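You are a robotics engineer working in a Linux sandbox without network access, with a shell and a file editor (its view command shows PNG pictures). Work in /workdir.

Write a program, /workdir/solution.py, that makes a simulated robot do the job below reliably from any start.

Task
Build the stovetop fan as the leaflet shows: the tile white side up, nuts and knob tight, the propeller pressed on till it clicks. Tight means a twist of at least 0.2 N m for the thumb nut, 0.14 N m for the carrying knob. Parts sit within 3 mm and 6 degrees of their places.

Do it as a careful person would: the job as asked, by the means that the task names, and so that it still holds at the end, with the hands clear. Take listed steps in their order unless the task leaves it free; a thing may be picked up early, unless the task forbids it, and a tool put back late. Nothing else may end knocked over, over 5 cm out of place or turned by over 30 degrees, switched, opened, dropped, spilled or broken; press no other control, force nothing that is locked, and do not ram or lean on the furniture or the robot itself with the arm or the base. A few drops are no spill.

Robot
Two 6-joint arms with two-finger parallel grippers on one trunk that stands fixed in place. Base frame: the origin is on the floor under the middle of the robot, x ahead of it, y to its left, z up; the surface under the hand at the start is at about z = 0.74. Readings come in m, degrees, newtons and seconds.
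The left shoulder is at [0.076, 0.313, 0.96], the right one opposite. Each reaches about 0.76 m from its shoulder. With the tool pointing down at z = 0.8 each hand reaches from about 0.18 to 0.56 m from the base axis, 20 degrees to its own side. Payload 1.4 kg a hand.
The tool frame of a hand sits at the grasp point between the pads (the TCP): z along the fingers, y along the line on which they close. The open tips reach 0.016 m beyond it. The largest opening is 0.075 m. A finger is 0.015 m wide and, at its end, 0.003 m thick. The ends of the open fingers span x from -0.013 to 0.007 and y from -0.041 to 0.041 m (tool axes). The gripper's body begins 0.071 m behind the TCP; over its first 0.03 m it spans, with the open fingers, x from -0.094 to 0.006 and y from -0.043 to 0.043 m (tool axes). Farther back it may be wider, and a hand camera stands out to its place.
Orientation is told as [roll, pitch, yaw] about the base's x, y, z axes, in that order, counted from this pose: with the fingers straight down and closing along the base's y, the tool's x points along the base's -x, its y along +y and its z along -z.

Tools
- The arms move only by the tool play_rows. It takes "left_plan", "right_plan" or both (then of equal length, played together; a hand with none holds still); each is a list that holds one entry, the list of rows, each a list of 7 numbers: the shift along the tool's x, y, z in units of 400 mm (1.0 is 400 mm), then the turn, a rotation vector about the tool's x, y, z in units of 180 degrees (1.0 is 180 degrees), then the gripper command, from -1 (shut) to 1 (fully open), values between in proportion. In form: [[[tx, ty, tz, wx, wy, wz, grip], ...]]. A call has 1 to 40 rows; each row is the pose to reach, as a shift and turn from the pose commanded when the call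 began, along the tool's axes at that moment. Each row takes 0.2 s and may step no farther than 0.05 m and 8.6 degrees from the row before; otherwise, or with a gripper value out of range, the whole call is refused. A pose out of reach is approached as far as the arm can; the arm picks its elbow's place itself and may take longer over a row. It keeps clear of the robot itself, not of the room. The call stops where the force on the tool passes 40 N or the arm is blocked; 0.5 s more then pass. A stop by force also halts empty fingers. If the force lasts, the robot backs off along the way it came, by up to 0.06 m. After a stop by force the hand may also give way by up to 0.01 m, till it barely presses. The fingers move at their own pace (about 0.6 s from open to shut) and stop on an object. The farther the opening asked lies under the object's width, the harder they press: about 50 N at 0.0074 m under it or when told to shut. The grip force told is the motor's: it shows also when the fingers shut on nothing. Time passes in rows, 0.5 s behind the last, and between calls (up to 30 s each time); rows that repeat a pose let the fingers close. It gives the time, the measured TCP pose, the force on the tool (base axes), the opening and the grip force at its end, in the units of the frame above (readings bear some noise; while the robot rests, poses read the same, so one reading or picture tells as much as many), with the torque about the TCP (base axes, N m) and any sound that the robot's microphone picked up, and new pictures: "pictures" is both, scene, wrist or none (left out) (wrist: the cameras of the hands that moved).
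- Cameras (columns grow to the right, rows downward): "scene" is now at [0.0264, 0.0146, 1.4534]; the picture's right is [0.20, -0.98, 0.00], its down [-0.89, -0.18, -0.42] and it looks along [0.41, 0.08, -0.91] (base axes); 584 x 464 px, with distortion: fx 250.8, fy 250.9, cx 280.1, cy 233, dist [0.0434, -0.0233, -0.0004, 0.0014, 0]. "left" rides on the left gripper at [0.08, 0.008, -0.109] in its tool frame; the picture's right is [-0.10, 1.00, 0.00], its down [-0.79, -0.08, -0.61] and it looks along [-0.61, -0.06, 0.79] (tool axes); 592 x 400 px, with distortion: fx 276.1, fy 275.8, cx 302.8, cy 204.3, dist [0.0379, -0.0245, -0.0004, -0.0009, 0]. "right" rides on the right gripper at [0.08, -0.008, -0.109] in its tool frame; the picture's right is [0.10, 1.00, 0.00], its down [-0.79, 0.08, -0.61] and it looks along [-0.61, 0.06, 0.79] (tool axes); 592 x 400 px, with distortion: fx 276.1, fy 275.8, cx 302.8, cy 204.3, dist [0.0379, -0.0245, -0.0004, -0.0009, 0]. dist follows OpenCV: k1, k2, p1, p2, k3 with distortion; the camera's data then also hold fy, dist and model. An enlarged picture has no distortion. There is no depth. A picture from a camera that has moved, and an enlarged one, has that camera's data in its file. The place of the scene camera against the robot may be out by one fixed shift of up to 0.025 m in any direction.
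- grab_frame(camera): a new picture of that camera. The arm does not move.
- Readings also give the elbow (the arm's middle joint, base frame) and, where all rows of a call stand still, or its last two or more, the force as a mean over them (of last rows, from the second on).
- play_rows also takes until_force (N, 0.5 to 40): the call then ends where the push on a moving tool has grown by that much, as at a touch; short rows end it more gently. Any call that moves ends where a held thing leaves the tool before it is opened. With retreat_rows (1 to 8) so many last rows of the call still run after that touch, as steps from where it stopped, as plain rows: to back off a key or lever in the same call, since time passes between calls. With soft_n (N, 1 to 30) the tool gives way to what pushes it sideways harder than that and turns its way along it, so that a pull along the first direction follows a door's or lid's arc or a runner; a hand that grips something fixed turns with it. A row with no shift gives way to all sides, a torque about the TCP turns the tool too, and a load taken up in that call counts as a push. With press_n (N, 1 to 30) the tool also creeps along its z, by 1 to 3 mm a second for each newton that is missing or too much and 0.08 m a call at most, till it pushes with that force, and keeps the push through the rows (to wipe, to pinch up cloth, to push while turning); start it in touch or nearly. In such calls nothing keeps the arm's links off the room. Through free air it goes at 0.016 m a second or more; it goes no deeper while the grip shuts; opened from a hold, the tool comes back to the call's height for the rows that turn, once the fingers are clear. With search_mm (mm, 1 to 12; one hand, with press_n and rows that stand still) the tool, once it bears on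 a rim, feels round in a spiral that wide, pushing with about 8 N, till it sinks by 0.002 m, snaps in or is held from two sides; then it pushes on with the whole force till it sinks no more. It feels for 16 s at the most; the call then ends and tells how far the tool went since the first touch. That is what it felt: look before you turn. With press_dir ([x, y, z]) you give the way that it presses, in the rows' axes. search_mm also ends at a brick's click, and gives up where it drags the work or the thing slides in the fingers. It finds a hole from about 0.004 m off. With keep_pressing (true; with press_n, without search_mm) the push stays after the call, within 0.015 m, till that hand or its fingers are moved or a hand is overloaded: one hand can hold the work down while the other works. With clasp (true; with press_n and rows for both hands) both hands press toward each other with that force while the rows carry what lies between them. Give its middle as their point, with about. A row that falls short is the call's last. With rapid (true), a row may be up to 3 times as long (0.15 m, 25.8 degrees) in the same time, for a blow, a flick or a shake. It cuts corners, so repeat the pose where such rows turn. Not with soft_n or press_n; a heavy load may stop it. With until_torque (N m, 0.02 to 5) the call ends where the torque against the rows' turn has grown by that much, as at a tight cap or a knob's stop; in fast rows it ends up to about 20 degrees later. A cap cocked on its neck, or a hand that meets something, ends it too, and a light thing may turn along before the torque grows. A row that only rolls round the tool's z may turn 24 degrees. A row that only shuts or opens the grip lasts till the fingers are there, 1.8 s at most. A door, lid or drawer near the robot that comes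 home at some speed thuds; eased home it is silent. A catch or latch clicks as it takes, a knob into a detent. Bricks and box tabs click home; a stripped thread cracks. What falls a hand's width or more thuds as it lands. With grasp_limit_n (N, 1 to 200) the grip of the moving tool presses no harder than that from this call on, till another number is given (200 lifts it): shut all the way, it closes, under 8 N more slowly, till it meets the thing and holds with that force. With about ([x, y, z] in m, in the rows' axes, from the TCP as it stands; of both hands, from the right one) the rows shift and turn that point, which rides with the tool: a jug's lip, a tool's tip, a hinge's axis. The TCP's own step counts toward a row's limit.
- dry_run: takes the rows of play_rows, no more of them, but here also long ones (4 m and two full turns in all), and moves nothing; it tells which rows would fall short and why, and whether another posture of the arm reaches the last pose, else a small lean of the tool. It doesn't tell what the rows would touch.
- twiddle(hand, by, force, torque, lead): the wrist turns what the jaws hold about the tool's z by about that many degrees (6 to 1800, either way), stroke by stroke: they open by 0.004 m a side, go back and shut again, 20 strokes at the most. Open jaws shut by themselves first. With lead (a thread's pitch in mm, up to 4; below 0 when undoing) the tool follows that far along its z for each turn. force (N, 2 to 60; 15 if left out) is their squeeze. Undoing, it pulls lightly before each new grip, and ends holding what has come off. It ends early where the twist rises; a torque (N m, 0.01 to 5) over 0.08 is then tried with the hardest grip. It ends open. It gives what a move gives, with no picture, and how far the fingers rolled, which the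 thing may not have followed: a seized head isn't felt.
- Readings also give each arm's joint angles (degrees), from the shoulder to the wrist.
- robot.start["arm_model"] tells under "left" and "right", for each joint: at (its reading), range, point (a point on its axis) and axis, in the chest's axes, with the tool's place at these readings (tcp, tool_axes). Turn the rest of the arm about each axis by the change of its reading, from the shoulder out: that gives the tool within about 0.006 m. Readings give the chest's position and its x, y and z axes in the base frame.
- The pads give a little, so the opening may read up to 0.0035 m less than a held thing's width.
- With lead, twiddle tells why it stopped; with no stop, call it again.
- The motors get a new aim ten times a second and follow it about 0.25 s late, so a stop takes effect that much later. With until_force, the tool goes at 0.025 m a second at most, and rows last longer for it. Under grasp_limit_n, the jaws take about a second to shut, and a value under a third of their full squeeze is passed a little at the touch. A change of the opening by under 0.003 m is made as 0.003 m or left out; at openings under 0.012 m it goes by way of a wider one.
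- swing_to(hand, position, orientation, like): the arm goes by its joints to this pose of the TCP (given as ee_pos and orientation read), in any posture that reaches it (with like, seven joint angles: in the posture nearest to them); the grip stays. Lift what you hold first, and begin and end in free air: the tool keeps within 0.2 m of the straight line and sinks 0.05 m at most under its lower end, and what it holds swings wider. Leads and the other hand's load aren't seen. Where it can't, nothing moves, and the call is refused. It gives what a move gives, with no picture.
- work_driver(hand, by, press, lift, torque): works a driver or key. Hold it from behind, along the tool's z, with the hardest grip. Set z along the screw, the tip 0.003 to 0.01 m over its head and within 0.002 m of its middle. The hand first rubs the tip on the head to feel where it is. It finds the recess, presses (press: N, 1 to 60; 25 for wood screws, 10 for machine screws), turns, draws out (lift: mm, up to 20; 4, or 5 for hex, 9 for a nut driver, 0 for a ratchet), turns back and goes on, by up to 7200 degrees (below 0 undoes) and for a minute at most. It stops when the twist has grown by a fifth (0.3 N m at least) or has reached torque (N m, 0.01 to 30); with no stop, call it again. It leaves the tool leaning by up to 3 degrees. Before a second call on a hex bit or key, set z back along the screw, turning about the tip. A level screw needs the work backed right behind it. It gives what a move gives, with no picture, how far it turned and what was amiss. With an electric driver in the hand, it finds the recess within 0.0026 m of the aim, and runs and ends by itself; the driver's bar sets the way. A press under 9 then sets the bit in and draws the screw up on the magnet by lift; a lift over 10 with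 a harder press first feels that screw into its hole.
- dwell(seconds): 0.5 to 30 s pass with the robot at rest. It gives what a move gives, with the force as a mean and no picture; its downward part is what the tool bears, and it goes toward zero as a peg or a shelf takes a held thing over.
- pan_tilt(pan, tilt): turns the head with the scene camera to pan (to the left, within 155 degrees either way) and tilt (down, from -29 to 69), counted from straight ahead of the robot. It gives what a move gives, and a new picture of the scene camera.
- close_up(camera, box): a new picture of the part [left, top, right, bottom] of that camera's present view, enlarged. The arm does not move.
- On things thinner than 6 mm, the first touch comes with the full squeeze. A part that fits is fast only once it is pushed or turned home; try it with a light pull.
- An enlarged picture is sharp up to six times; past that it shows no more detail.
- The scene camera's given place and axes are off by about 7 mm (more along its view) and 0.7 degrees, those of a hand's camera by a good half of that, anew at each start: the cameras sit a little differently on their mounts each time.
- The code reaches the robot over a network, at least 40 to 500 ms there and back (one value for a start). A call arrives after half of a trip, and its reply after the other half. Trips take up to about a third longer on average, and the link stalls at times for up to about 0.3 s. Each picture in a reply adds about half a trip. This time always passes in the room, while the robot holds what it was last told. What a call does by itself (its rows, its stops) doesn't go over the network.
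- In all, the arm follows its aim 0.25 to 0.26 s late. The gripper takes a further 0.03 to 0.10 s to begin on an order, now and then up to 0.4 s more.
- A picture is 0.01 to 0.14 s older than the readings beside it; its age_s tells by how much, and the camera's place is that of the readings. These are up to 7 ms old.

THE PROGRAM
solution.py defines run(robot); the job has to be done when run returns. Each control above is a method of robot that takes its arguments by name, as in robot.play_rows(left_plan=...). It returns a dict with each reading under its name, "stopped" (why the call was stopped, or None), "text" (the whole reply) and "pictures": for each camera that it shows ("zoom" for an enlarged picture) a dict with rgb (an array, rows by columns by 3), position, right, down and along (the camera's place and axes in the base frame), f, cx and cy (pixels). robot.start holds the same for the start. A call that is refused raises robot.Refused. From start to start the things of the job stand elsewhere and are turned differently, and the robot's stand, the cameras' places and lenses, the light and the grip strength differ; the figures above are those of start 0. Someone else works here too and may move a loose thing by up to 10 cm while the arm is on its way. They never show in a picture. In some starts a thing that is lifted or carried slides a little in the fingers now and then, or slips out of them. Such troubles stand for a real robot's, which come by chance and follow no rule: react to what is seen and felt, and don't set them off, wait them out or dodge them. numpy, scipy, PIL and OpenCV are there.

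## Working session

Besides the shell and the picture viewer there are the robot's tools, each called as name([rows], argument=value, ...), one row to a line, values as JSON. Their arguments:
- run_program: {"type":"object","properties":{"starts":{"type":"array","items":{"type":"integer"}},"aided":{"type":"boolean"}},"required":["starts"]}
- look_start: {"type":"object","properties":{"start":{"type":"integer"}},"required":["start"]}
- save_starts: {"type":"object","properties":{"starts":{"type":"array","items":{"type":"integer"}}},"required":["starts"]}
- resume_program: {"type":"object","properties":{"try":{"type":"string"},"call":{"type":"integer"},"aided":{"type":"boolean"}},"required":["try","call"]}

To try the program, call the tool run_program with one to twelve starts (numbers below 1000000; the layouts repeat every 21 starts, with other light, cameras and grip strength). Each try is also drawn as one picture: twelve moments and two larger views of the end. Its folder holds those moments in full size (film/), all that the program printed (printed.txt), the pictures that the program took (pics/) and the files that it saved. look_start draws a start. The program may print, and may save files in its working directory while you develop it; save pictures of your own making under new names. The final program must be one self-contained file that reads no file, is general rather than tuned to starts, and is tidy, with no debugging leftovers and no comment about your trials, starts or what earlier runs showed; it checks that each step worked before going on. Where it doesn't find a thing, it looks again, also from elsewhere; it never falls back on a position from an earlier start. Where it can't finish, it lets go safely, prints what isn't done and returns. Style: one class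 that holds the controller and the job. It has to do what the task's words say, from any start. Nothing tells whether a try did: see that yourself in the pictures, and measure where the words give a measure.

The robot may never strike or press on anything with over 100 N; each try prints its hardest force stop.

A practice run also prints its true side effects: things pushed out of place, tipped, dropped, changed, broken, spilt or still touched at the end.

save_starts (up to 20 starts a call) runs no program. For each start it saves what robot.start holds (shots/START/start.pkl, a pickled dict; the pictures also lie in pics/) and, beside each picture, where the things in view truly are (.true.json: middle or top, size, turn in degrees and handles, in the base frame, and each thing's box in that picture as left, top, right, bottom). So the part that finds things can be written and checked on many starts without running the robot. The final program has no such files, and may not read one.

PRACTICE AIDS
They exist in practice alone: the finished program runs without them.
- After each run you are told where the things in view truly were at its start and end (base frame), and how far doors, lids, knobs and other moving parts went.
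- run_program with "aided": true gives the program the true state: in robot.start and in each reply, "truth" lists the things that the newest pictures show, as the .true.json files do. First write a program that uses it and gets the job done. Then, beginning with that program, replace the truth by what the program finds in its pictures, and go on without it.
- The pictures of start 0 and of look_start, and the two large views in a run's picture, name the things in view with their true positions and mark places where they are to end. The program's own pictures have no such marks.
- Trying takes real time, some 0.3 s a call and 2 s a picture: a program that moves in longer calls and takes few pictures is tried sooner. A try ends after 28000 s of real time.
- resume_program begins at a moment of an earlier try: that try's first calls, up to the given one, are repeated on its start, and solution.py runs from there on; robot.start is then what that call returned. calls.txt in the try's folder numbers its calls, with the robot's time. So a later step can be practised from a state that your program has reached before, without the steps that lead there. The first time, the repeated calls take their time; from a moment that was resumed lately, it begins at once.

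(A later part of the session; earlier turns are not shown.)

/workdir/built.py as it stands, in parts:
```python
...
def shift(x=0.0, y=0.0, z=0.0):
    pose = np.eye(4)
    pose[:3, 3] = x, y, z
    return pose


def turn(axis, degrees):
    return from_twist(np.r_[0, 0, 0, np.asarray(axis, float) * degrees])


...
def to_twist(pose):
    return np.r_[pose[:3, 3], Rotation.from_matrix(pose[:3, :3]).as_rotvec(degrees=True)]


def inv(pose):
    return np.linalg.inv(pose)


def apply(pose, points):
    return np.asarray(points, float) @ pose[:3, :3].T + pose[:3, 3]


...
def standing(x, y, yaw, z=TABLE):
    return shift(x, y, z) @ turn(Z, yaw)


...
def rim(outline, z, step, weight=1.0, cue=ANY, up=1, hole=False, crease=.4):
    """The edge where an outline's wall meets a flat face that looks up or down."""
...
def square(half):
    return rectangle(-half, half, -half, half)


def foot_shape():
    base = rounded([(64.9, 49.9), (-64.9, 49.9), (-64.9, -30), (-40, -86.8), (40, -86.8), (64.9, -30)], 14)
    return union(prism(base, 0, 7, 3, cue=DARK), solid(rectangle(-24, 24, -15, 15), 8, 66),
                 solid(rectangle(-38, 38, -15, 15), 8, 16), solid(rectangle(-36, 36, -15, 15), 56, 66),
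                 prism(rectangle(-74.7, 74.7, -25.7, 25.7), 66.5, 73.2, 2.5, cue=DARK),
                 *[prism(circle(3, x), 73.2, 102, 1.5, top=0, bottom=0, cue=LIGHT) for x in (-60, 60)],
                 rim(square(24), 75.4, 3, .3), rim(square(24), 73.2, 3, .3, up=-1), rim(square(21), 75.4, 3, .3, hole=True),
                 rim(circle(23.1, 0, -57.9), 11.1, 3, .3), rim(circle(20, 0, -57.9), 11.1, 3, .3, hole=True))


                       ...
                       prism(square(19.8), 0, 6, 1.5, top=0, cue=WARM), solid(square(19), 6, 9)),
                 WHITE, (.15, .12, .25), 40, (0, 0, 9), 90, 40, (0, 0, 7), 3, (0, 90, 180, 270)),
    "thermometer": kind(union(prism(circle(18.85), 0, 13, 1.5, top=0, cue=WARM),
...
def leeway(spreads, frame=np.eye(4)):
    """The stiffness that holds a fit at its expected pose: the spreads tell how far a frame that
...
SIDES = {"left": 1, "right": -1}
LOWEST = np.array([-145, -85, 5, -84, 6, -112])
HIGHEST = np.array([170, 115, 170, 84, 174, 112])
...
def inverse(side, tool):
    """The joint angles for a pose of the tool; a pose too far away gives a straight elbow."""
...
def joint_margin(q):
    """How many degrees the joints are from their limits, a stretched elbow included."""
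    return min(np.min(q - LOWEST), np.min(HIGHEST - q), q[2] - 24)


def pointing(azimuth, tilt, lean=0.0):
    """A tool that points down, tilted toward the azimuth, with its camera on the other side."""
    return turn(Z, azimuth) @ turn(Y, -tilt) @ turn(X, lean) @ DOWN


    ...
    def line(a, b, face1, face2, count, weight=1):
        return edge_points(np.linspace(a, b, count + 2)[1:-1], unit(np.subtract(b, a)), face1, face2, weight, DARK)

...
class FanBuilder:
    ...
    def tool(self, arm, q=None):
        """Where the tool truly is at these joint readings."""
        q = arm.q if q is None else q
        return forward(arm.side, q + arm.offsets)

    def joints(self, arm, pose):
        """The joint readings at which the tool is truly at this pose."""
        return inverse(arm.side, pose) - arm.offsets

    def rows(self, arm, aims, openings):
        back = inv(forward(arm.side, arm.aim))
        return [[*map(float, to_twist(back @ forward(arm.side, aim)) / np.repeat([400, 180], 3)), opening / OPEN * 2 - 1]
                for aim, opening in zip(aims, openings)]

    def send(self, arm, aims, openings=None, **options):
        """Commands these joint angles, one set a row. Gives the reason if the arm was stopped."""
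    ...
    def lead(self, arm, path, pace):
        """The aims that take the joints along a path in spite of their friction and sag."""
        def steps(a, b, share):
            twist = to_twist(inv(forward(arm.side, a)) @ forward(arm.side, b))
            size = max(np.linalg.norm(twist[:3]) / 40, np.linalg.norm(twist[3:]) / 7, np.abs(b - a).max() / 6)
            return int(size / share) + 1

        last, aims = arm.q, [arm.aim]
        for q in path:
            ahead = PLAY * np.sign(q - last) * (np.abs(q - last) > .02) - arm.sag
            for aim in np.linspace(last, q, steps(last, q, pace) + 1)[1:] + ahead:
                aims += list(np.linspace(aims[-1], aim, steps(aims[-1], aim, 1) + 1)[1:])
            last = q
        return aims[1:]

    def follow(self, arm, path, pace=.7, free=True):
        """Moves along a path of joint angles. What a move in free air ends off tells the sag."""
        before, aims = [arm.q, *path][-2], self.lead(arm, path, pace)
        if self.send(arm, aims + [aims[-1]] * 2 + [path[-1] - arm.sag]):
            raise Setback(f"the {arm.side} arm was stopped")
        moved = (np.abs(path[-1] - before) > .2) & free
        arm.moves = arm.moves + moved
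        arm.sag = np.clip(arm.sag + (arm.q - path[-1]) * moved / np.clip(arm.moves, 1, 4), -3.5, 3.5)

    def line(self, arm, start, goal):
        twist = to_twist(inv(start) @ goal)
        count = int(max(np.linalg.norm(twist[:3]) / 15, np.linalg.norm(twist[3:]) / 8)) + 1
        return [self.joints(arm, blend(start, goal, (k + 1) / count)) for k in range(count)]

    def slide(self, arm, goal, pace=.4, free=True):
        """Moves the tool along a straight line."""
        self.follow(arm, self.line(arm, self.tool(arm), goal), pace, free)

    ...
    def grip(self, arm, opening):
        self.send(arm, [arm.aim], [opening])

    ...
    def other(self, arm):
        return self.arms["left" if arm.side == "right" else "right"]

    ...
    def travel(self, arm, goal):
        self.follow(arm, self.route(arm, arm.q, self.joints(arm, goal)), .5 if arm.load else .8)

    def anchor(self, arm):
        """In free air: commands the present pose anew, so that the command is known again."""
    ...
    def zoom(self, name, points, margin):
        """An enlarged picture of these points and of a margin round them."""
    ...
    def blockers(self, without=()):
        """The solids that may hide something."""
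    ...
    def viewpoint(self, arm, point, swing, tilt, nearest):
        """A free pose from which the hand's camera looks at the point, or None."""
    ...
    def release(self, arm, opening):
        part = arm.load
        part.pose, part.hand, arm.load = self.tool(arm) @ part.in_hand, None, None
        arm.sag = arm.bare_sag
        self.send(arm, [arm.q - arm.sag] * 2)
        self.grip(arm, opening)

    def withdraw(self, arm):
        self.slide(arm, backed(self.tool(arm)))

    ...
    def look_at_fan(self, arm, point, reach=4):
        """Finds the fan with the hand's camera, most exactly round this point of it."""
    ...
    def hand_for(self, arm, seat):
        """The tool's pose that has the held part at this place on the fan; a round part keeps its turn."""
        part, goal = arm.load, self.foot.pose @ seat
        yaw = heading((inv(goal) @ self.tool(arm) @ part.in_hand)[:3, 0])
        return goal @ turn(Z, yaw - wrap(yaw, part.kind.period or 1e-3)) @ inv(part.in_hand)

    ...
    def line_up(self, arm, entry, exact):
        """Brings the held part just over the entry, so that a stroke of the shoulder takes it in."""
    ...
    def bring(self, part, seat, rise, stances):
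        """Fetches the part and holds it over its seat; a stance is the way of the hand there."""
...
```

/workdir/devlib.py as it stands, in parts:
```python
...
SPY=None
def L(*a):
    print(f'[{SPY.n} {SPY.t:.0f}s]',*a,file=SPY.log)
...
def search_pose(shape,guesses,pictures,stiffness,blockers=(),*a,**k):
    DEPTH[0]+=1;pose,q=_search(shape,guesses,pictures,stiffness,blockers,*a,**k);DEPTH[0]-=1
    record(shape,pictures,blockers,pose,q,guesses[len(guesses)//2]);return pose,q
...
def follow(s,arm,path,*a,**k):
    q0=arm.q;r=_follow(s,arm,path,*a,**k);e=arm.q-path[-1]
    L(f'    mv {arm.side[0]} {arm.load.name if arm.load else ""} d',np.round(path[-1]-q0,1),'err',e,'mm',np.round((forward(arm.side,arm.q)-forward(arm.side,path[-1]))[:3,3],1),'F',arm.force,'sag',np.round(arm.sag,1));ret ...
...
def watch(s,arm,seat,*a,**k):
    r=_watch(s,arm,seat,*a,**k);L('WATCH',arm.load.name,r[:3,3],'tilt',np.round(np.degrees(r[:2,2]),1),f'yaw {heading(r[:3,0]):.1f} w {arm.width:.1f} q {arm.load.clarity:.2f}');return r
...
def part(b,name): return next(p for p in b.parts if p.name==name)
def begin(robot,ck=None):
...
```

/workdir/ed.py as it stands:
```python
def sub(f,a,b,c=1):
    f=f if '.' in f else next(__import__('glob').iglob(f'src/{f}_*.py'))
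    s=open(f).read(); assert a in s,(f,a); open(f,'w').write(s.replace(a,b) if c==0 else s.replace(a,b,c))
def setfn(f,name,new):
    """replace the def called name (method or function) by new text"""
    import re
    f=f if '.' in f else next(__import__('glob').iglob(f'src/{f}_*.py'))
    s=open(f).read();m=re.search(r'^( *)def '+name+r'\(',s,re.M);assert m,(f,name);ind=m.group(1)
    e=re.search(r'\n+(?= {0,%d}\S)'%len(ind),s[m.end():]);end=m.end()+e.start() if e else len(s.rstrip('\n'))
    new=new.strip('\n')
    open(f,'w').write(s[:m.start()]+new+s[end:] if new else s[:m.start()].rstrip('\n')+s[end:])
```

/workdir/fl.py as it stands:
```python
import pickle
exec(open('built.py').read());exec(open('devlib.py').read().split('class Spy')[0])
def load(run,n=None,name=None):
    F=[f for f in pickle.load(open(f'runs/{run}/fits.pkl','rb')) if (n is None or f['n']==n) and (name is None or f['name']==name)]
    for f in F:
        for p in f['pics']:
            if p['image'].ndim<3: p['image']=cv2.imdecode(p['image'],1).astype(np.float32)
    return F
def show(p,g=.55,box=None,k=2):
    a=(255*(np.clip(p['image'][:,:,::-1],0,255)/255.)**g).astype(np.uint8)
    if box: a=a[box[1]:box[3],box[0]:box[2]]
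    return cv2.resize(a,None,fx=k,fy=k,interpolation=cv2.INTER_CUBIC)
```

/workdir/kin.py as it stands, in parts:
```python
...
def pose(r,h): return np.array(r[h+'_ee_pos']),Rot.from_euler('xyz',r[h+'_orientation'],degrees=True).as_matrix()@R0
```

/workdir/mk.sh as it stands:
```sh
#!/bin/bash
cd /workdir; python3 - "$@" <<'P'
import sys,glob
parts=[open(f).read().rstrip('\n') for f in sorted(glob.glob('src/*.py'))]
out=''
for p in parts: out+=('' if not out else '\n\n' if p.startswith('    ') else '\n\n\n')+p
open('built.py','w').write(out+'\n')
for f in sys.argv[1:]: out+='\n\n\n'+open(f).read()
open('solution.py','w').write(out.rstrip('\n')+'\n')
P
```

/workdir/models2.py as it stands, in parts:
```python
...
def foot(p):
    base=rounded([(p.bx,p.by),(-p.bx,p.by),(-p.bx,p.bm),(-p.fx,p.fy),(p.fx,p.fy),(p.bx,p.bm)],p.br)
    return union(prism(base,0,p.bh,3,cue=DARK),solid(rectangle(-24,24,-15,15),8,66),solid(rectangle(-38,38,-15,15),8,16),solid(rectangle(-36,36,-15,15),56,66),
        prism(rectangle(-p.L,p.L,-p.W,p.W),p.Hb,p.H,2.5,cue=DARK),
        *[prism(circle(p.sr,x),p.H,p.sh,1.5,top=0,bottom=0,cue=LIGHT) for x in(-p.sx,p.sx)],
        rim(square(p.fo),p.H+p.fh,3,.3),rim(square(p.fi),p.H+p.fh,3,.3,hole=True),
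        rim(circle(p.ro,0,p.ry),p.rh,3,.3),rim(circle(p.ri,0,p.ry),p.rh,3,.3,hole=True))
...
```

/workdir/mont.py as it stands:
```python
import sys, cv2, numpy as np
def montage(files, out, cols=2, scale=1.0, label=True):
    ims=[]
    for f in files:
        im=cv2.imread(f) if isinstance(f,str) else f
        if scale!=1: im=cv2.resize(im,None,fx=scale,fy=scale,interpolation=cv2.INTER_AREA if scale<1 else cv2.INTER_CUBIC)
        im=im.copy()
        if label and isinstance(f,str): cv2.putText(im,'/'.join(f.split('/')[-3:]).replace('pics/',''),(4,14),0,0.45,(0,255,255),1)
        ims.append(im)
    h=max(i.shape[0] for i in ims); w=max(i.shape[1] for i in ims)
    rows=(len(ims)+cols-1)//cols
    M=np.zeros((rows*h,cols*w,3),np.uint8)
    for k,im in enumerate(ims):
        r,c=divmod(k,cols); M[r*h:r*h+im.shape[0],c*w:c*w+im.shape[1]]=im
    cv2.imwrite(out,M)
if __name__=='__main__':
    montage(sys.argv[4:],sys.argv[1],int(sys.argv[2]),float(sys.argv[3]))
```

resume_program(try="016_start1", call=120)

```text
start 1: the program ran to its end; ended at 233 s after 14 calls; force stops 0; side effects: none; picture: runs/017_start1/film.png
truly, at the start (base frame, m): fan foot middle [0.314, -0.025, 0.791], turned -60.0 degrees; round thermometer middle [0.57, -0.135, 0.747], turned -151.0 degrees; thermo tile middle [0.479, 0.093, 0.745], turned -38.0 degrees; finned block middle [0.587, 0.217, 0.79], turned -105.0 degrees; fan motor middle [0.453, -0.207, 0.755], turned -101.0 degrees; insulating spacer middle [0.545, 0.029, 0.745], turned 3.0 degrees; insulating spacer middle [0.477, 0.157, 0.745], turned 69.0 degrees; thumb nut middle [0.508, -0.279, 0.747], turned -176.0 degrees; thumb nut middle [0.381, -0.318, 0.747], turned 40.0 degrees; carrying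 knob middle [0.672, -0.027, 0.754], turned -23.0 degrees; propeller middle [0.539, -0.455, 0.755], turned 47.0 degrees
truly, at the end (base frame, m): fan foot middle [0.287, 0.008, 0.791], turned -89.0 degrees; round thermometer middle [0.57, -0.135, 0.747], turned -151.0 degrees; thermo tile middle [0.475, 0.095, 0.745], turned -37.0 degrees; finned block middle [0.587, 0.217, 0.79], turned -105.0 degrees; fan motor middle [0.453, -0.207, 0.755], turned -101.0 degrees; insulating spacer middle [0.545, 0.029, 0.745], turned 3.0 degrees; insulating spacer middle [0.477, 0.157, 0.745], turned 69.0 degrees; thumb nut middle [0.508, -0.279, 0.747], turned -176.0 degrees; thumb nut middle [0.381, -0.318, 0.747], turned 40.0 degrees; carrying knob middle [0.672, -0.027, 0.754], turned -23.0 degrees; propeller middle [0.539, -0.455, 0.755], turned 47.0 degrees
EXC Setback('the fan does not show')
```

```bash
cd /workdir && ./lg 017; python3 mont.py tmp/m.png 2 1 runs/017_start1/fits/*tile*
```

```text
[126 216s] tile [-1.75 -2.06 70.   -1.67 -2.92 -1.48]
[130 222s] tile [-4.69  0.88 77.57  0.9   0.98  2.83]
[133 232s] Traceback (most recent call last):
<run_path>.Setback: the fan does not show
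```

View /workdir/tmp/m.png

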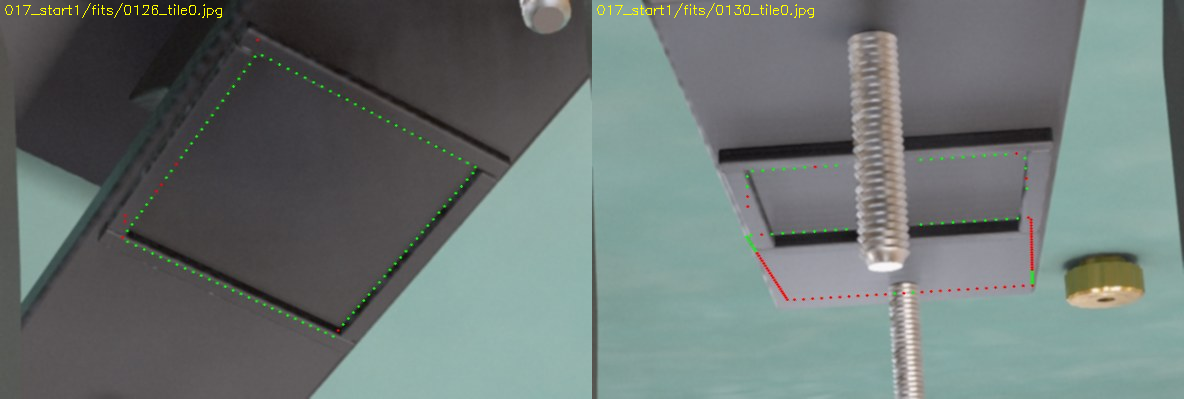

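```bash
cd /workdir && sed -n '88,125p' runs/016_start1/calls.txt | tr '\n' ';'; echo; sed -n '88,128p' runs/017_start1/calls.txt | tr '\n' ';'; head -12 runs/017_start1/log.txt | cut -c1-200; python3 -c "
import cv2;a=cv2.imread('runs/017_start1/film.png');print(a.shape);cv2.imwrite('tmp/m.png',cv2.resize(a,None,fx=.7,fy=.7,interpolation=cv2.INTER_AREA))"
```

```text
88 159.5 s play_rows;89 160.7 s play_rows;90 163.3 s play_rows;91 163.6 s close_up;92 164.9 s play_rows;93 168.8 s play_rows;94 169.1 s close_up;95 171.4 s play_rows;96 171.8 s close_up;97 174.1 s play_rows;98 174.3 s close_up;99 176.3 s play_rows;100 176.7 s close_up;101 179.3 s play_rows;102 179.6 s close_up;103 186.0 s play_rows;104 186.3 s close_up;105 186.8 s close_up;106 189.8 s play_rows;107 190.1 s close_up;108 190.5 s close_up;109 193.1 s play_rows;110 193.4 s close_up;111 193.9 s close_up;112 195.8 s play_rows;113 196.1 s close_up;114 196.6 s close_up;115 198.5 s play_rows;116 198.8 s close_up;117 199.2 s close_up;118 201.6 s play_rows;119 201.9 s close_up;120 202.3 s close_up;121 204.2 s play_rows;122 204.5 s close_up;123 205.0 s close_up;124 206.9 s play_rows;125 207.2 s close_up;
88 159.5 s play_rows;89 160.7 s play_rows;90 163.3 s play_rows;91 163.6 s close_up;92 164.9 s play_rows;93 168.8 s play_rows;94 169.1 s close_up;95 171.4 s play_rows;96 171.8 s close_up;97 174.1 s play_rows;98 174.3 s close_up;99 176.3 s play_rows;100 176.7 s close_up;101 179.3 s play_rows;102 179.6 s close_up;103 186.0 s play_rows;104 186.4 s close_up;105 186.8 s close_up;106 189.8 s play_rows;107 190.1 s close_up;108 190.6 s close_up;109 193.2 s play_rows;110 193.6 s close_up;111 194.0 s close_up;112 196.0 s play_rows;113 196.3 s close_up;114 196.7 s close_up;115 198.7 s play_rows;116 199.0 s close_up;117 199.4 s close_up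;118 201.7 s play_rows;119 202.0 s close_up;120 202.4 s close_up;121 208.4 s play_rows;122 209.4 s swing_to;123 212.2 s play_rows;124 216.3 s play_rows;125 216.5 s close_up;126 217.0 s close_up;127 218.4 s close_up;128 222.5 s play_rows;[122 212s]     mv l  d [-0.  -2.9 -4.8  7.8  0.  -0. ] err [-0.04  0.2   0.26  0.18  0.34 -0.24] mm [-0.7  2.8 -2.3] F [ 0.4 -0.5 -0.8] sag [0.  0.1 0.1 0.1 0.  0. ]
[123 216s]     mv l  d [  4.2 -16.7  14.5   0.4   0.7 -48.5] err [-0.36 -0.26  0.6   0.04  0.01 -0.39] mm [-0.2  3.8 -0.8] F [-1.   1.8 -1. ] sag [ 0.  -0.   0.2  0.1  0.   0. ]
[125 216s]   fit foot q=0.73 at [294.2   -0.64 739.76] yaw -89.5 tilt 0.3 d [ 2.67 -0.33 -0.64 -0.46 -0.03  0.32]
[125 216s]   fit foot q=0.73 at [294.2   -0.65 739.75] yaw -89.5 tilt 0.3 d [ 2.68 -0.33 -0.64 -0.47 -0.02  0.32]
[126 216s]   fit tile q=0.77 at [292.19   1.42 809.74] yaw -90.9 tilt 3.6 d [-1.75 -2.06 -3.2  -1.67 -2.92 -1.48]
[126 216s] tile [-1.75 -2.06 70.   -1.67 -2.92 -1.48]
[127 222s]     mv l  d [-23.2 -15.   36.1 -40.8 -29.7 -53.2] err [ 0.21 -0.28 -0.01  0.01  0.47  0.24] mm [ 0.4 -0.1  1.1] F [-1.  -0.4 -0.2] sag [ 0.1 -0.1  0.2  0.1  0.2  0.1]
[129 222s]   fit foot q=0.73 at [295.73   1.06 738.78] yaw -89.3 tilt 0.5 d [-1.7   1.54 -0.96  0.5   0.07  0.23]
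[129 222s]   fit foot q=0.73 at [295.72   1.04 738.77] yaw -89.3 tilt 0.5 d [-1.68  1.54 -0.97  0.5   0.07  0.22]
[130 222s]   fit tile q=0.36 at [295.95   6.02 816.33] yaw -86.4 tilt 1.5 d [-4.69  0.88  4.37  0.9   0.98  2.83]
[130 222s] tile [-4.69  0.88 77.57  0.9   0.98  2.83]
[131 232s]     mv l  d [ 42.3   2.8   0.6  -6.3  56.6 101.7] err [-0.22  0.74 -0.08  0.03 -1.18 -0.96] mm [-2.1  0.8 -4.4] F [ 0.3 -0.6 -1. ] sag [0.1 0.1 0.2 0.1 0.2 0.1]
(1000, 1280, 3)
```

View /workdir/tmp/m.png

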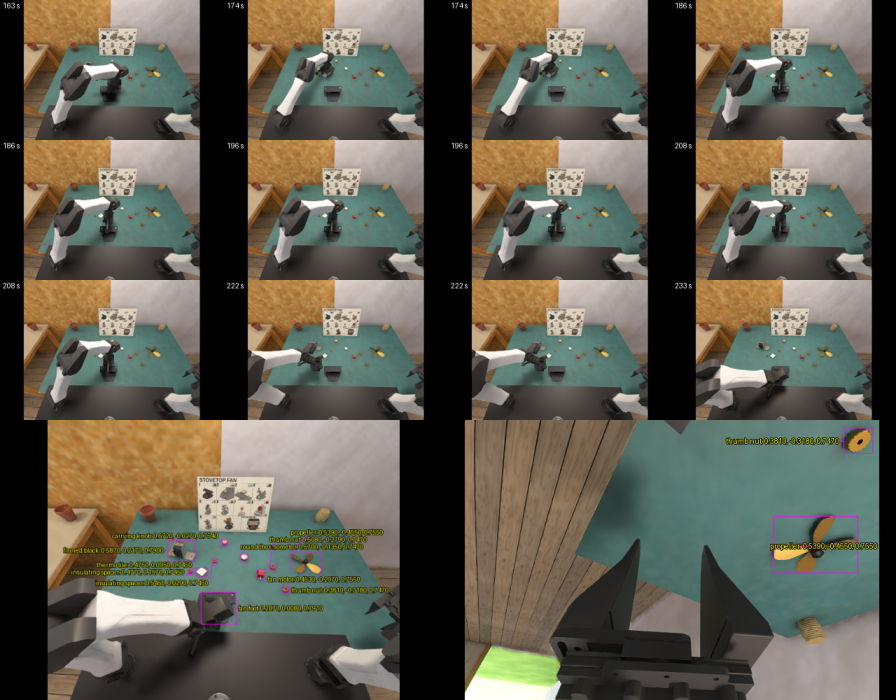

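```bash
cd /workdir && cat > dev_c.py <<'E'
@guarded
def run(robot):
    b=begin(robot);b.clutter=[]
    a=b.arms['left']
    for base,ti in (((468,84,860),0),((295,0,900),0),((640,200,860),40)):
        P=shift(*base)@pointing(-28,ti)
        b.travel(a,P)
        for k in range(6):
            goal=b.joints(a,shift(z=40*(k%2==0))@P);q0=a.q
            aims=b.lead(a,b.line(a,b.tool(a),b.tool(a,goal)),.4)
            if k in(2,4): b.grip(a,0 if k==2 else 75)
            b.send(a,aims);out=[a.q-goal];F=[a.force]
            for i in range(3): b.send(a,[aims[-1]]*(1,2,8)[i]);out.append(a.q-goal);F.append(a.force)
            b.send(a,[goal]);out.append(a.q-goal);F.append(a.force)
            L(base,np.round(goal-q0,1)[1:4],*[np.round(o[1:4],2) for o in out],'F',F[0],F[-2],F[-1])
        L(goal)
E
./mk.sh devlib.py dev_c.py
```

```text
(no output)
```

run_program(starts=[1])

```text
start 1: the program ran to its end; ended at 159 s after 99 calls; force stops 0; side effects: none; picture: runs/018_start1/film.png
truly, at the start (base frame, m): fan foot middle [0.314, -0.025, 0.791], turned -60.0 degrees; round thermometer middle [0.57, -0.135, 0.747], turned -151.0 degrees; thermo tile middle [0.479, 0.093, 0.745], turned -38.0 degrees; finned block middle [0.587, 0.217, 0.79], turned -105.0 degrees; fan motor middle [0.453, -0.207, 0.755], turned -101.0 degrees; insulating spacer middle [0.545, 0.029, 0.745], turned 3.0 degrees; insulating spacer middle [0.477, 0.157, 0.745], turned 69.0 degrees; thumb nut middle [0.508, -0.279, 0.747], turned -176.0 degrees; thumb nut middle [0.381, -0.318, 0.747], turned 40.0 degrees; carrying knob middle [0.672, -0.027, 0.754], turned -23.0 degrees; propeller middle [0.539, -0.455, 0.755], turned 47.0 degrees
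truly, at the end (base frame, m): fan foot middle [0.314, -0.025, 0.791], turned -60.0 degrees; round thermometer middle [0.57, -0.135, 0.747], turned -151.0 degrees; thermo tile middle [0.479, 0.093, 0.745], turned -38.0 degrees; finned block middle [0.587, 0.217, 0.79], turned -105.0 degrees; fan motor middle [0.453, -0.207, 0.755], turned -101.0 degrees; insulating spacer middle [0.545, 0.029, 0.745], turned 3.0 degrees; insulating spacer middle [0.477, 0.157, 0.745], turned 69.0 degrees; thumb nut middle [0.508, -0.279, 0.747], turned -176.0 degrees; thumb nut middle [0.381, -0.318, 0.747], turned 40.0 degrees; carrying knob middle [0.672, -0.027, 0.754], turned -23.0 degrees; propeller middle [0.539, -0.455, 0.755], turned 47.0 degrees; leaflet middle [0.87, -0.078, 0.873], turned -91.0 degrees
```

```bash
cd /workdir && ./lg 018 250
```

```text
[6 12s] (468, 84, 860) [  7.2 -23.4  16.4] [ -6.82  16.11 -12.29] [ -6.75  15.97 -12.23] [ -6.99  16.44 -12.55] [ -6.83  16.12 -12.39] [ -6.9   16.02 -12.42] F [-5.9  2.8 -1.9] [-6.2  2.6 -1.5] [-0.9 -0.1 -1. ]
[11 20s] (468, 84, 860) [-0.3  7.4 -3.8] [-1.61  4.64 -3.33] [-1.62  4.71 -3.49] [-1.45  4.45 -3.29] [-1.62  4.86 -3.54] [-1.55  4.74 -3.29] F [-1.2 -1.2  1.1] [-1.2  0.6  0.9] [-1.9  1.1 -0.6]
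[17 30s] (468, 84, 860) [  8.7 -28.2  19.5] [ -7.16  16.1  -12.63] [ -7.13  16.03 -12.6 ] [ -7.11  16.02 -12.61] [ -7.1   16.01 -12.62] [ -7.21  14.65 -12.74] F [-4.3  1.8 -0.7] [-4.3  2.3 -1.4] [-4.7  2.5 -0.9]
[22 38s] (468, 84, 860) [ 0.   8.8 -3.5] [-0.69  3.59 -3.  ] [-0.65  3.55 -3.  ] [-0.72  3.7  -3.09] [-0.56  3.46 -2.91] [-0.78  3.94 -2.96] F [-2.8  1.3  1.7] [-0.6  0.7  1.3] [-0.4  0.7 -0.4]
[28 49s] (468, 84, 860) [  8.  -27.4  19.2] [ -8.46  18.65 -11.99] [ -8.43  18.59 -11.96] [ -8.37  18.48 -11.91] [ -8.53  18.76 -12.14] [ -8.15  17.3  -12.14] F [-6.2  2.2 -1.8] [-5.3  2.9 -0.6] [ 0.6 -0.4  0. ]
[33 57s] (468, 84, 860) [ 1.   6.1 -4.1] [ 0.3   4.61 -3.41] [ 0.33  4.59 -3.32] [ 0.16  4.9  -3.56] [ 0.2   4.82 -3.53] [ 0.25  4.13 -3.28] F [ 2.6 -0.8 -0.4] [-1.   1.6 -0.9] [ 2.5 -2.8 -0.4]
[33 57s] [27.91 62.45 37.17 80.38 90.   -0.09]
[39 68s] (295, 0, 900) [ -1.  -10.2  10.8] [-0.74  3.24 -2.42] [-0.85  3.3  -2.14] [-0.81  3.18 -2.05] [-0.89  3.25 -2.18] [-0.83  3.23 -2.38] F [ 0.8  0.1 -2.2] [-0.6 -1.5 -2. ] [ 1.2 -2.1  0.6]
[44 75s] (295, 0, 900) [ 1.5  4.8 -6.3] [-0.39  2.24 -1.78] [-0.33  2.28 -2.32] [-0.34  2.34 -2.37] [-0.29  2.35 -2.34] [-0.3   2.2  -2.14] F [-0.6  0.9  1.1] [ 0.3 -0.2  1.5] [0.5 0.1 0.3]
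[50 85s] (295, 0, 900) [ -0.4 -10.3  10.9] [-0.4   2.83 -2.34] [-0.38  2.72 -2.03] [-0.37  2.69 -2.  ] [-0.36  2.66 -2.03] [-0.39  2.71 -2.19] F [-3.3  3.4 -1.1] [-2.7  2.7 -1.3] [-0.5 -0.1 -0.6]
[55 92s] (295, 0, 900) [ 1.1  5.3 -6.5] [-0.01  1.55 -1.28] [-0.03  1.8  -1.73] [-0.04  1.84 -1.76] [ 0.03  1.81 -1.71] [-0.04  1.93 -1.85] F [-0.4 -0.3  1.4] [-0.6 -1.   1.6] [ 1.2 -2.   1. ]
[61 101s] (295, 0, 900) [ -0.6 -10.   10.6] [-0.15  2.93 -2.36] [-0.21  3.   -2.16] [-0.15  2.9  -2.11] [-0.15  2.87 -2.12] [-0.15  2.73 -2.22] F [-3.3  2.4 -1.9] [-2.   3.  -2.2] [ 0.4 -0.9  1. ]
[66 108s] (295, 0, 900) [ 0.8  5.3 -6.5] [-0.09  1.41 -1.26] [-0.09  1.51 -1.68] [-0.1   1.55 -1.71] [-0.14  1.68 -1.8 ] [-0.15  1.6  -1.68] F [ 1.  -0.2  0.7] [ 0.3 -0.4  2.3] [ 1.  -0.2  0.3]
[66 108s] [49.5  35.14 76.73 68.13 90.   21.5 ]
[72 120s] (640, 200, 860) [-1.3 -8.   9.4] [-0.51  3.4  -2.78] [-0.41  2.82 -1.85] [-0.49  2.91 -1.97] [-0.42  2.64 -1.8 ] [-0.42  2.95 -2.1 ] F [ 0.6  0.5 -2.3] [ 0.4  1.2 -1.7] [-0.7 -0.6 -0.7]
[77 127s] (640, 200, 860) [ 2.   3.4 -5.8] [-0.22  0.63 -0.2 ] [-0.18  0.59 -0.5 ] [-0.11  0.48 -0.37] [-0.12  0.61 -0.48] [-0.22  1.36 -1.37] F [-0.2  0.6  1.3] [0.2 0.2 1.8] [ 3.4 -1.1  0.2]
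[83 136s] (640, 200, 860) [-1.3 -7.7  9.3] [-0.34  2.92 -2.69] [-0.44  3.09 -2.44] [-0.4   2.95 -2.31] [-0.54  3.07 -2.42] [-0.45  2.57 -2.12] F [-0.1  0.1 -2.5] [-0.3 -0.3 -2. ] [-4.3  0.9 -1.1]
[88 143s] (640, 200, 860) [ 2.   3.8 -5.8] [-0.13  0.75 -0.5 ] [-0.04  0.72 -1.11] [-0.05  0.81 -1.18] [-0.03  0.83 -1.13] [-0.14  0.89 -1.18] F [0.3 0.5 1.6] [1.2 0.3 1.4] [-0.3  0.2  0. ]
[94 152s] (640, 200, 860) [-1.4 -7.2  9.1] [ 0.19  1.78 -2.17] [ 0.25  1.59 -1.3 ] [ 0.17  1.71 -1.44] [ 0.06  1.76 -1.51] [ 0.17  2.37 -2.03] F [ 0.6 -0.4 -2.8] [-0.4  0.1 -1.8] [ 1.8 -0.3  0.4]
[99 159s] (640, 200, 860) [ 1.4  4.  -5.9] [0.12 0.   0.09] [ 0.18 -0.01 -0.16] [ 0.17  0.06 -0.22] [ 0.14  0.29 -0.39] [ 0.09  1.96 -1.62] F [0.9 0.1 1.7] [0.4 0.  1.4] [ 3.3 -1.2 -0.1]
[99 159s] [  7.26  51.53  63.74  26.6   76.84 -16.18]
```

```bash
cd /workdir && cat > dev_c.py <<'E'
@guarded
def run(robot):
    b=begin(robot);b.clutter=[]
    a=b.arms['left']
    P0=shift(400,120,800)@pointing(-28,0);b.travel(a,P0);a.sag[:]=0
    for ti,r,z in ((0,462,780),(0,462,806),(0,462,830),(0,462,860),(0,480,780),(0,490,780),(0,400,900),(0,400,940),(40,640,780),(40,655,780),(40,662,780),(50,690,770)):
        P=shift(60,300,z)@turn(Z,-28)@shift(r)@pointing(0,ti);q=inverse('left',P)
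        t=robot.dry_run(left_plan=[b.rows(a,[q],[75])])['text'];L(ti,r,z,np.round(q[1:4],1),t[:300].replace('\n',' | '))
    for ti,r,z in ((0,462,770),(0,462,806),(0,462,770),(0,462,806),(0,462,830),(0,440,790),(40,620,790),(40,640,790),(40,655,790),(40,662,790),(40,620,790),(0,400,800)):
        P=shift(60,300,z)@turn(Z,-28)@shift(r)@pointing(0,ti);q=inverse('left',P);q0=a.q
        aims=b.lead(a,b.line(a,b.tool(a),P),.4);b.send(a,aims+[aims[-1]]*2);e=a.q-q;t=SPY.last['text']
        b.send(a,[aims[-1]]*8)
        L(ti,r,z,np.round(q[1:4],1),'d',np.round(q-q0,1)[1:4],e[1:4],(a.q-q)[1:4],a.force,' | '.join(l for l in t.split('\n') if not l.startswith(('left_','right_','chest','head','time')))[:200])
E
./mk.sh devlib.py dev_c.py
```

```text
(no output)
```

run_program(starts=[1])

```text
start 1: the program ran to its end; ended at 76 s after 37 calls; force stops 0; side effects: none; picture: runs/019_start1/film.png
truly, at the start (base frame, m): fan foot middle [0.314, -0.025, 0.791], turned -60.0 degrees; round thermometer middle [0.57, -0.135, 0.747], turned -151.0 degrees; thermo tile middle [0.479, 0.093, 0.745], turned -38.0 degrees; finned block middle [0.587, 0.217, 0.79], turned -105.0 degrees; fan motor middle [0.453, -0.207, 0.755], turned -101.0 degrees; insulating spacer middle [0.545, 0.029, 0.745], turned 3.0 degrees; insulating spacer middle [0.477, 0.157, 0.745], turned 69.0 degrees; thumb nut middle [0.508, -0.279, 0.747], turned -176.0 degrees; thumb nut middle [0.381, -0.318, 0.747], turned 40.0 degrees; carrying knob middle [0.672, -0.027, 0.754], turned -23.0 degrees; propeller middle [0.539, -0.455, 0.755], turned 47.0 degrees
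truly, at the end (base frame, m): fan foot middle [0.314, -0.025, 0.791], turned -60.0 degrees; round thermometer middle [0.57, -0.135, 0.747], turned -151.0 degrees; thermo tile middle [0.479, 0.093, 0.745], turned -38.0 degrees; finned block middle [0.587, 0.217, 0.79], turned -105.0 degrees; fan motor middle [0.453, -0.207, 0.755], turned -101.0 degrees; insulating spacer middle [0.545, 0.029, 0.745], turned 3.0 degrees; insulating spacer middle [0.477, 0.157, 0.745], turned 69.0 degrees; thumb nut middle [0.508, -0.279, 0.747], turned -176.0 degrees; thumb nut middle [0.381, -0.318, 0.747], turned 40.0 degrees; carrying knob middle [0.672, -0.027, 0.754], turned -23.0 degrees; propeller middle [0.539, -0.455, 0.755], turned 47.0 degrees
```

```bash
cd /workdir && ./lg 019 330
```

```text
[1 4s] 0 462 780 [64.9 50.7 64.4] every row is in reach
[1 4s] 0 462 806 [63.3 47.8 68.9] every row is in reach
[1 4s] 0 462 830 [62.4 44.  73.5] every row is in reach
[1 4s] 0 462 860 [62.6 36.8 80.6] every row is in reach
[1 4s] 0 480 780 [72.9 34.8 72.3] every row is in reach
[1 4s] 0 490 780 [83.3 13.8 82.9] every row is in reach
[1 4s] 0 400 900 [40.8 67.4 71.8] every row is in reach
[1 4s] 0 400 940 [40.8 58.3 80.9] every row is in reach
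[1 4s] 40 640 780 [72.3 42.3 25.3] every row is in reach
[1 4s] 40 655 780 [83.  20.8 36.2] every row is in reach
[1 4s] 40 662 780 [86.4 13.8 39.8] left hand would fall short: row 1 (row 1: the arm is stretched; short by 0.004 m and 0.0 degrees; another posture of the arm reaches the last pose)
[1 4s] 50 690 770 [85.2 23.9 20.8] every row is in reach
[3 14s] 0 462 770 [65.7 51.4 62.9] d [ 21.5 -34.6  12.6] [ 0.2  -0.66  0.85] [ 0.1  -0.47  0.67] [-6.4  3.1  0.1] left joints allow a turn about the tool's z of: [120.0, -120.0]
[5 19s] 0 462 806 [63.3 47.8 68.9] d [-2.5 -3.1  5.3] [ 0.74 -0.3   0.47] [ 0.65 -0.27  0.42] [ 0.7 -0.1 -2.5] left joints allow a turn about the tool's z of: [120.0, -120.0]
[7 23s] 0 462 770 [65.7 51.4 62.9] d [ 1.8  3.9 -6.4] [ 0.02  0.38 -0.3 ] [ 0.12  0.27 -0.19] [0.2 0.  2.2] left joints allow a turn about the tool's z of: [120.0, -120.0]
[9 28s] 0 462 806 [63.3 47.8 68.9] d [-2.5 -3.9  6.2] [ 0.66 -0.05 -0.01] [ 0.56  0.04 -0.09] [ 1.8 -1.5 -1.4] left joints allow a turn about the tool's z of: [120.0, -120.0]
[11 32s] 0 462 830 [62.4 44.  73.5] d [-1.4 -3.8  4.8] [-0.23  2.13 -1.  ] [-0.17  1.86 -0.89] [-0.8  0.1 -1.9] left joints allow a turn about the tool's z of: [120.0, -120.0]
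[13 37s] 0 440 790 [57.4 63.  59.6] d [ -4.9  17.1 -13. ] [ 1.13 -0.29  0.06] [ 1.13 -0.32  0.09] [ 5.5 -2.3 -1.9] left joints allow a turn about the tool's z of: [120.0, -120.0]
[15 46s] 40 620 790 [64.2 56.3 19.5] d [  5.7  -6.4 -40.2] [-0.06 -0.38 -0.05] [-0.03 -0.4  -0.07] [-3.3  2.1  1.5] left joints allow a turn about the tool's z of: [120.0, -120.0]
[17 51s] 40 640 790 [71.5 41.6 26.8] d [  7.4 -14.2   7.4] [-0.41  0.27  0.04] [-0.5  0.5 -0.2] [-7.9  3.7  0.7] left joints allow a turn about the tool's z of: [120.0, -120.0]
[19 57s] 40 655 790 [83.5 17.4 39.1] d [ 12.5 -24.8  12.5] [-1.43  2.77 -1.35] [-1.13  2.18 -1.04] [-2.7  1.5  1. ] left joints allow a turn about the tool's z of: [120.0, -120.0]
[21 61s] 40 662 790 [85.4 13.8 40.9] d [ 3.  -5.8  2.8] [-2.35  4.23 -1.98] [-1.92  3.35 -1.53] [-3.1  1.5  1.2] left joints allow a turn about the tool's z of: [120.0, -120.0]
[23 68s] 40 620 790 [64.2 56.3 19.5] d [-19.2  39.2 -19.8] [ 0.77  0.8  -0.57] [ 0.76  0.7  -0.46] [ 3.4 -2.  -2.6] left joints allow a turn about the tool's z of: [120.0, -120.0]
[25 76s] 0 400 800 [46.8 80.4 52.8] d [-18.1  23.4  33.8] [0.47 0.5  0.03] [0.43 0.52 0.04] [ 4.3 -2.3 -0.7] left joints allow a turn about the tool's z of: [120.0, -120.0]
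```

```bash
cd /workdir && python3 - <<'E'
from ed import *
sub('k','''            for aim in np.linspace(last, q, steps(last, q, pace) + 1)[1:] + ahead:
''','''            for aim in within_limits(np.linspace(last, q, steps(last, q, pace) + 1)[1:] + ahead):
''')
sub('k','''[path[-1] - arm.sag]):''','''[within_limits(path[-1] - arm.sag)]):''')
sub('k','''moved = (np.abs(path[-1] - before) > .2) & free''','''moved = (np.abs(path[-1] - before) > .2) & free & (joint_margin(path[-1]) > 2) & (path[-1][2] > 55)''')
sub('e','def pointing(','''def within_limits(q):
    return np.clip(q, np.maximum(LOWEST, [-180, -180, 18, -180, 0, -180]), HIGHEST)


def pointing(''')
sub('c','rim(square(24), 75.4, 3, .3), rim(square(24), 73.2, 3, .3, up=-1), rim(square(21), 75.4, 3, .3, hole=True)','rim(square(23.6), 75.2, 3, .3), rim(square(23.6), 73.2, 3, .3, up=-1), rim(square(20.6), 75.2, 3, .3, hole=True)')
sub('c','90, 40, (0, 0, 7), 3,','90, 40, (0, 0, 7), 4.5,')
E
cat > dev_c.py <<'E'
@guarded
def run(robot):
    b=begin(robot,'014_start1/site.pkl')
    st=lambda az,ts:[(s,az,t) for s in SIDES for t in ts]
    t=part(b,'tile');seat=shift(0,0,73.2)
    a=b.bring(t,seat,2,st(90,(0,10,20)))
    for off in ((1.5,1.5),(-2,1),(0,-2)):
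        aim=shift(*off,2)@seat
        b.slide(a,shift(z=6)@b.hand_for(a,aim));b.line_up(a,aim,1)
        b.follow(a,[a.q+np.eye(6)[1]*1.3],.1,False);b.watch(a,seat)
        b.send(a,[a.aim]*5,press_n=8,search_mm=5);b.watch(a,seat);L('q-aim',a.q-a.aim,a.force)
        b.send(a,b.lead(a,b.line(a,b.tool(a),shift(z=25)@b.tool(a)),.4));L('q-aim',a.q-a.aim)
        b.anchor(a);b.watch(a,seat,15)
    a=b.arms['left'];b.slide(a,shift(z=1)@b.hand_for(a,seat));b.send(a,[a.aim]*5,press_n=8,search_mm=5);b.watch(a,seat)
E
./mk.sh devlib.py dev_c.py
```

```text
(no output)
```

resume_program(try="014_start1", call=91)

```text
start 1: the program ran to its end; ended at 309 s after 72 calls; force stops 0; side effects: fan tile is still touched; picture: runs/020_start1/film.png
truly, at the start (base frame, m): fan foot middle [0.314, -0.025, 0.791], turned -60.0 degrees; round thermometer middle [0.57, -0.135, 0.747], turned -151.0 degrees; thermo tile middle [0.479, 0.093, 0.745], turned -38.0 degrees; finned block middle [0.587, 0.217, 0.79], turned -105.0 degrees; fan motor middle [0.453, -0.207, 0.755], turned -101.0 degrees; insulating spacer middle [0.545, 0.029, 0.745], turned 3.0 degrees; insulating spacer middle [0.477, 0.157, 0.745], turned 69.0 degrees; thumb nut middle [0.508, -0.279, 0.747], turned -176.0 degrees; thumb nut middle [0.381, -0.318, 0.747], turned 40.0 degrees; carrying knob middle [0.672, -0.027, 0.754], turned -23.0 degrees; propeller middle [0.539, -0.455, 0.755], turned 47.0 degrees
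truly, at the end (base frame, m): fan foot middle [0.287, 0.01, 0.791], turned -89.0 degrees; round thermometer middle [0.57, -0.135, 0.747], turned -151.0 degrees; thermo tile middle [0.304, 0.013, 0.822], turned 1.0 degrees; finned block middle [0.587, 0.217, 0.79], turned -105.0 degrees; fan motor middle [0.453, -0.207, 0.755], turned -101.0 degrees; insulating spacer middle [0.477, 0.157, 0.745], turned 69.0 degrees; thumb nut middle [0.508, -0.279, 0.747], turned -176.0 degrees; thumb nut middle [0.381, -0.318, 0.747], turned 40.0 degrees; carrying knob middle [0.672, -0.027, 0.754], turned -23.0 degrees; propeller middle [0.539, -0.455, 0.755], turned 47.0 degrees
```

```bash
cd /workdir && ./lg 020 430
```

```text
[105 186s] WATCH tile [-3.7   0.06 21.01] tilt [ 0.9 -2.2] yaw 179.9 w 39.3 q 0.85
[108 190s] WATCH tile [ 0.29 -1.29  2.83] tilt [0.5 0. ] yaw 179.7 w 39.3 q 0.86
[111 192s] WATCH tile [-0.34  0.82  2.34] tilt [ 0.7 -0.4] yaw 179.7 w 39.3 q 0.85
[114 195s] WATCH tile [1.11 2.06 3.74] tilt [ 0.7 -0.3] yaw 179.7 w 39.3 q 0.85
[115 214s] play_rows {'press_n': 8, 'search_mm': 5} -> the left tool went since the first touch: [0.0008, 0.0006, 0.0001]
[117 214s] WATCH tile [0.88 2.53 4.21] tilt [-0.6  0.4] yaw 179.9 w 39.3 q 0.86
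[117 214s] q-aim [-1.07 -0.49  0.27 -0.38 -1.33 -0.97] [-4.3  2.7  6.7]
[118 217s] q-aim [-1.86  3.45  2.13 -3.79 -0.08 -1.34]
[121 218s] WATCH tile [-4.93 14.49 11.72] tilt [-0.4  0.2] yaw -179.0 w 39.3 q 0.85
[124 221s] WATCH tile [-1.62  1.41  1.9 ] tilt [-0.3 -0.1] yaw 179.6 w 39.3 q 0.85
[127 224s] WATCH tile [0.47 0.68 2.15] tilt [-0.5  0.2] yaw -178.9 w 39.3 q 0.86
[130 227s] WATCH tile [-1.54  1.63  4.03] tilt [-0.4  0.2] yaw -178.8 w 39.3 q 0.86
[131 246s] play_rows {'press_n': 8, 'search_mm': 5} -> the left tool went since the first touch: [0.0008, 0.0005, 0.0004]
[133 246s] WATCH tile [-1.61  1.21  4.87] tilt [-0.4  1.2] yaw -178.1 w 39.3 q 0.86
[133 246s] q-aim [-1.03  0.51 -1.25  1.13 -1.18 -0.93] [-4.2  2.2  7.2]
[134 248s] q-aim [-1.59  3.88  0.14 -2.98 -0.03 -1.43]
[137 249s] WATCH tile [-2.99 16.18 17.39] tilt [-1.2  1.1] yaw -178.1 w 39.3 q 0.85
[140 253s] WATCH tile [-1.39  1.61  2.82] tilt [-0.5 -0.3] yaw 180.0 w 39.3 q 0.86
[143 255s] WATCH tile [-0.19  1.6   3.01] tilt [-0.4 -0.1] yaw -178.4 w 39.3 q 0.86
[146 258s] WATCH tile [0.64 0.99 3.17] tilt [-0.7 -0. ] yaw -178.4 w 39.3 q 0.84
[149 261s] WATCH tile [0.68 0.96 3.3 ] tilt [-0.6  0.1] yaw -178.4 w 39.3 q 0.85
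[152 264s] WATCH tile [ 0.14 -2.21  4.46] tilt [-0.1 -2.4] yaw -178.2 w 39.3 q 0.84
[153 283s] play_rows {'press_n': 8, 'search_mm': 5} -> the left tool went since the first touch: [-0.0003, 0.0003, -0.0015]
[155 283s] WATCH tile [ 0.02 -2.22  3.09] tilt [-1.1  1.4] yaw -178.3 w 39.3 q 0.82
[155 283s] q-aim [ 0.26 -2.04  2.99 -3.22  0.75  0.44] [ 4.3 -3.6  9.2]
[156 285s] q-aim [ 0.13  0.67  5.75 -5.03  0.35  0.01]
[159 286s] WATCH tile [-4.92 -7.51 14.98] tilt [-1.7  3. ] yaw -178.5 w 39.3 q 0.85
[161 308s] play_rows {'press_n': 8, 'search_mm': 5} -> the left tool went since the first touch: [0.0017, 0.0007, 0.0003]
[163 308s] WATCH tile [-2.66 -1.24  4.25] tilt [-0.1  2. ] yaw 179.8 w 39.3 q 0.86
```

```bash
cd /workdir && cat > dev_c.py <<'E'
@guarded
def run(robot):
    b=begin(robot,'014_start1/site.pkl')
    st=lambda az,ts:[(s,az,t) for s in SIDES for t in ts]
    t=part(b,'tile');seat=shift(0,0,73.2)
    a=b.bring(t,seat,2,st(90,(0,10,20)));o=b.other(a)
    p=b.viewpoint(o,apply(b.foot.pose,(0,0,76)),15,45,230);b.travel(o,p)
    def side():
        b.look_at_fan(o,(0,0,75),15);pic=b.zoom(o.side,apply(b.foot.pose,[(0,0,78)]),24)
        P,q=search_pose(t.shape,[b.foot.pose@standing(0,0,0,76)],[pic],leeway([3,3,3,3,3,3]),b.blockers([t]),5);L('side',to_twist(inv(b.foot.pose@seat)@P))
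    aim=shift(0,0,2)@seat
    b.slide(a,shift(z=6)@b.hand_for(a,aim));b.line_up(a,aim,.4)
    b.follow(a,[a.q+np.eye(6)[1]*1.6],.1,False);b.watch(a,seat);side()
    b.release(a,50);b.withdraw(a);side()
E
./mk.sh devlib.py dev_c.py
```

```text
(no output)
```

resume_program(try="014_start1", call=91)

```text
start 1: the program ran to its end; ended at 187 s after 14 calls; force stops 0; side effects: fan tile is still touched; picture: runs/021_start1/film.png
truly, at the start (base frame, m): fan foot middle [0.314, -0.025, 0.791], turned -60.0 degrees; round thermometer middle [0.57, -0.135, 0.747], turned -151.0 degrees; thermo tile middle [0.479, 0.093, 0.745], turned -38.0 degrees; finned block middle [0.587, 0.217, 0.79], turned -105.0 degrees; fan motor middle [0.453, -0.207, 0.755], turned -101.0 degrees; insulating spacer middle [0.545, 0.029, 0.745], turned 3.0 degrees; insulating spacer middle [0.477, 0.157, 0.745], turned 69.0 degrees; thumb nut middle [0.508, -0.279, 0.747], turned -176.0 degrees; thumb nut middle [0.381, -0.318, 0.747], turned 40.0 degrees; carrying knob middle [0.672, -0.027, 0.754], turned -23.0 degrees; propeller middle [0.539, -0.455, 0.755], turned 47.0 degrees
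truly, at the end (base frame, m): fan foot middle [0.287, 0.01, 0.791], turned -89.0 degrees; round thermometer middle [0.57, -0.135, 0.747], turned -151.0 degrees; thermo tile middle [0.306, 0.013, 0.842], turned 1.0 degrees; fan motor middle [0.453, -0.207, 0.755], turned -101.0 degrees; insulating spacer middle [0.477, 0.157, 0.745], turned 69.0 degrees; thumb nut middle [0.508, -0.279, 0.747], turned -176.0 degrees; thumb nut middle [0.381, -0.318, 0.747], turned 40.0 degrees; propeller middle [0.539, -0.455, 0.755], turned 47.0 degrees
EXC TypeError("'NoneType' object is not subscriptable")
```

```bash
cd /workdir && ./lg 021 430; python3 - <<'E'
exec(open('/workdir/fl.py').read())
from mont import montage
F=load('021_start1',None,'tile')[-2:]
montage([show(f['pics'][0],box=(0,80,592,330),k=2) for f in F],'tmp/m.png',1)
E
```

```text
[105 186s] WATCH tile [-3.46 -0.15 23.37] tilt [0.9 0.7] yaw 179.9 w 39.3 q 0.85
[105 186s] Traceback (most recent call last):
TypeError: 'NoneType' object is not subscriptable
```

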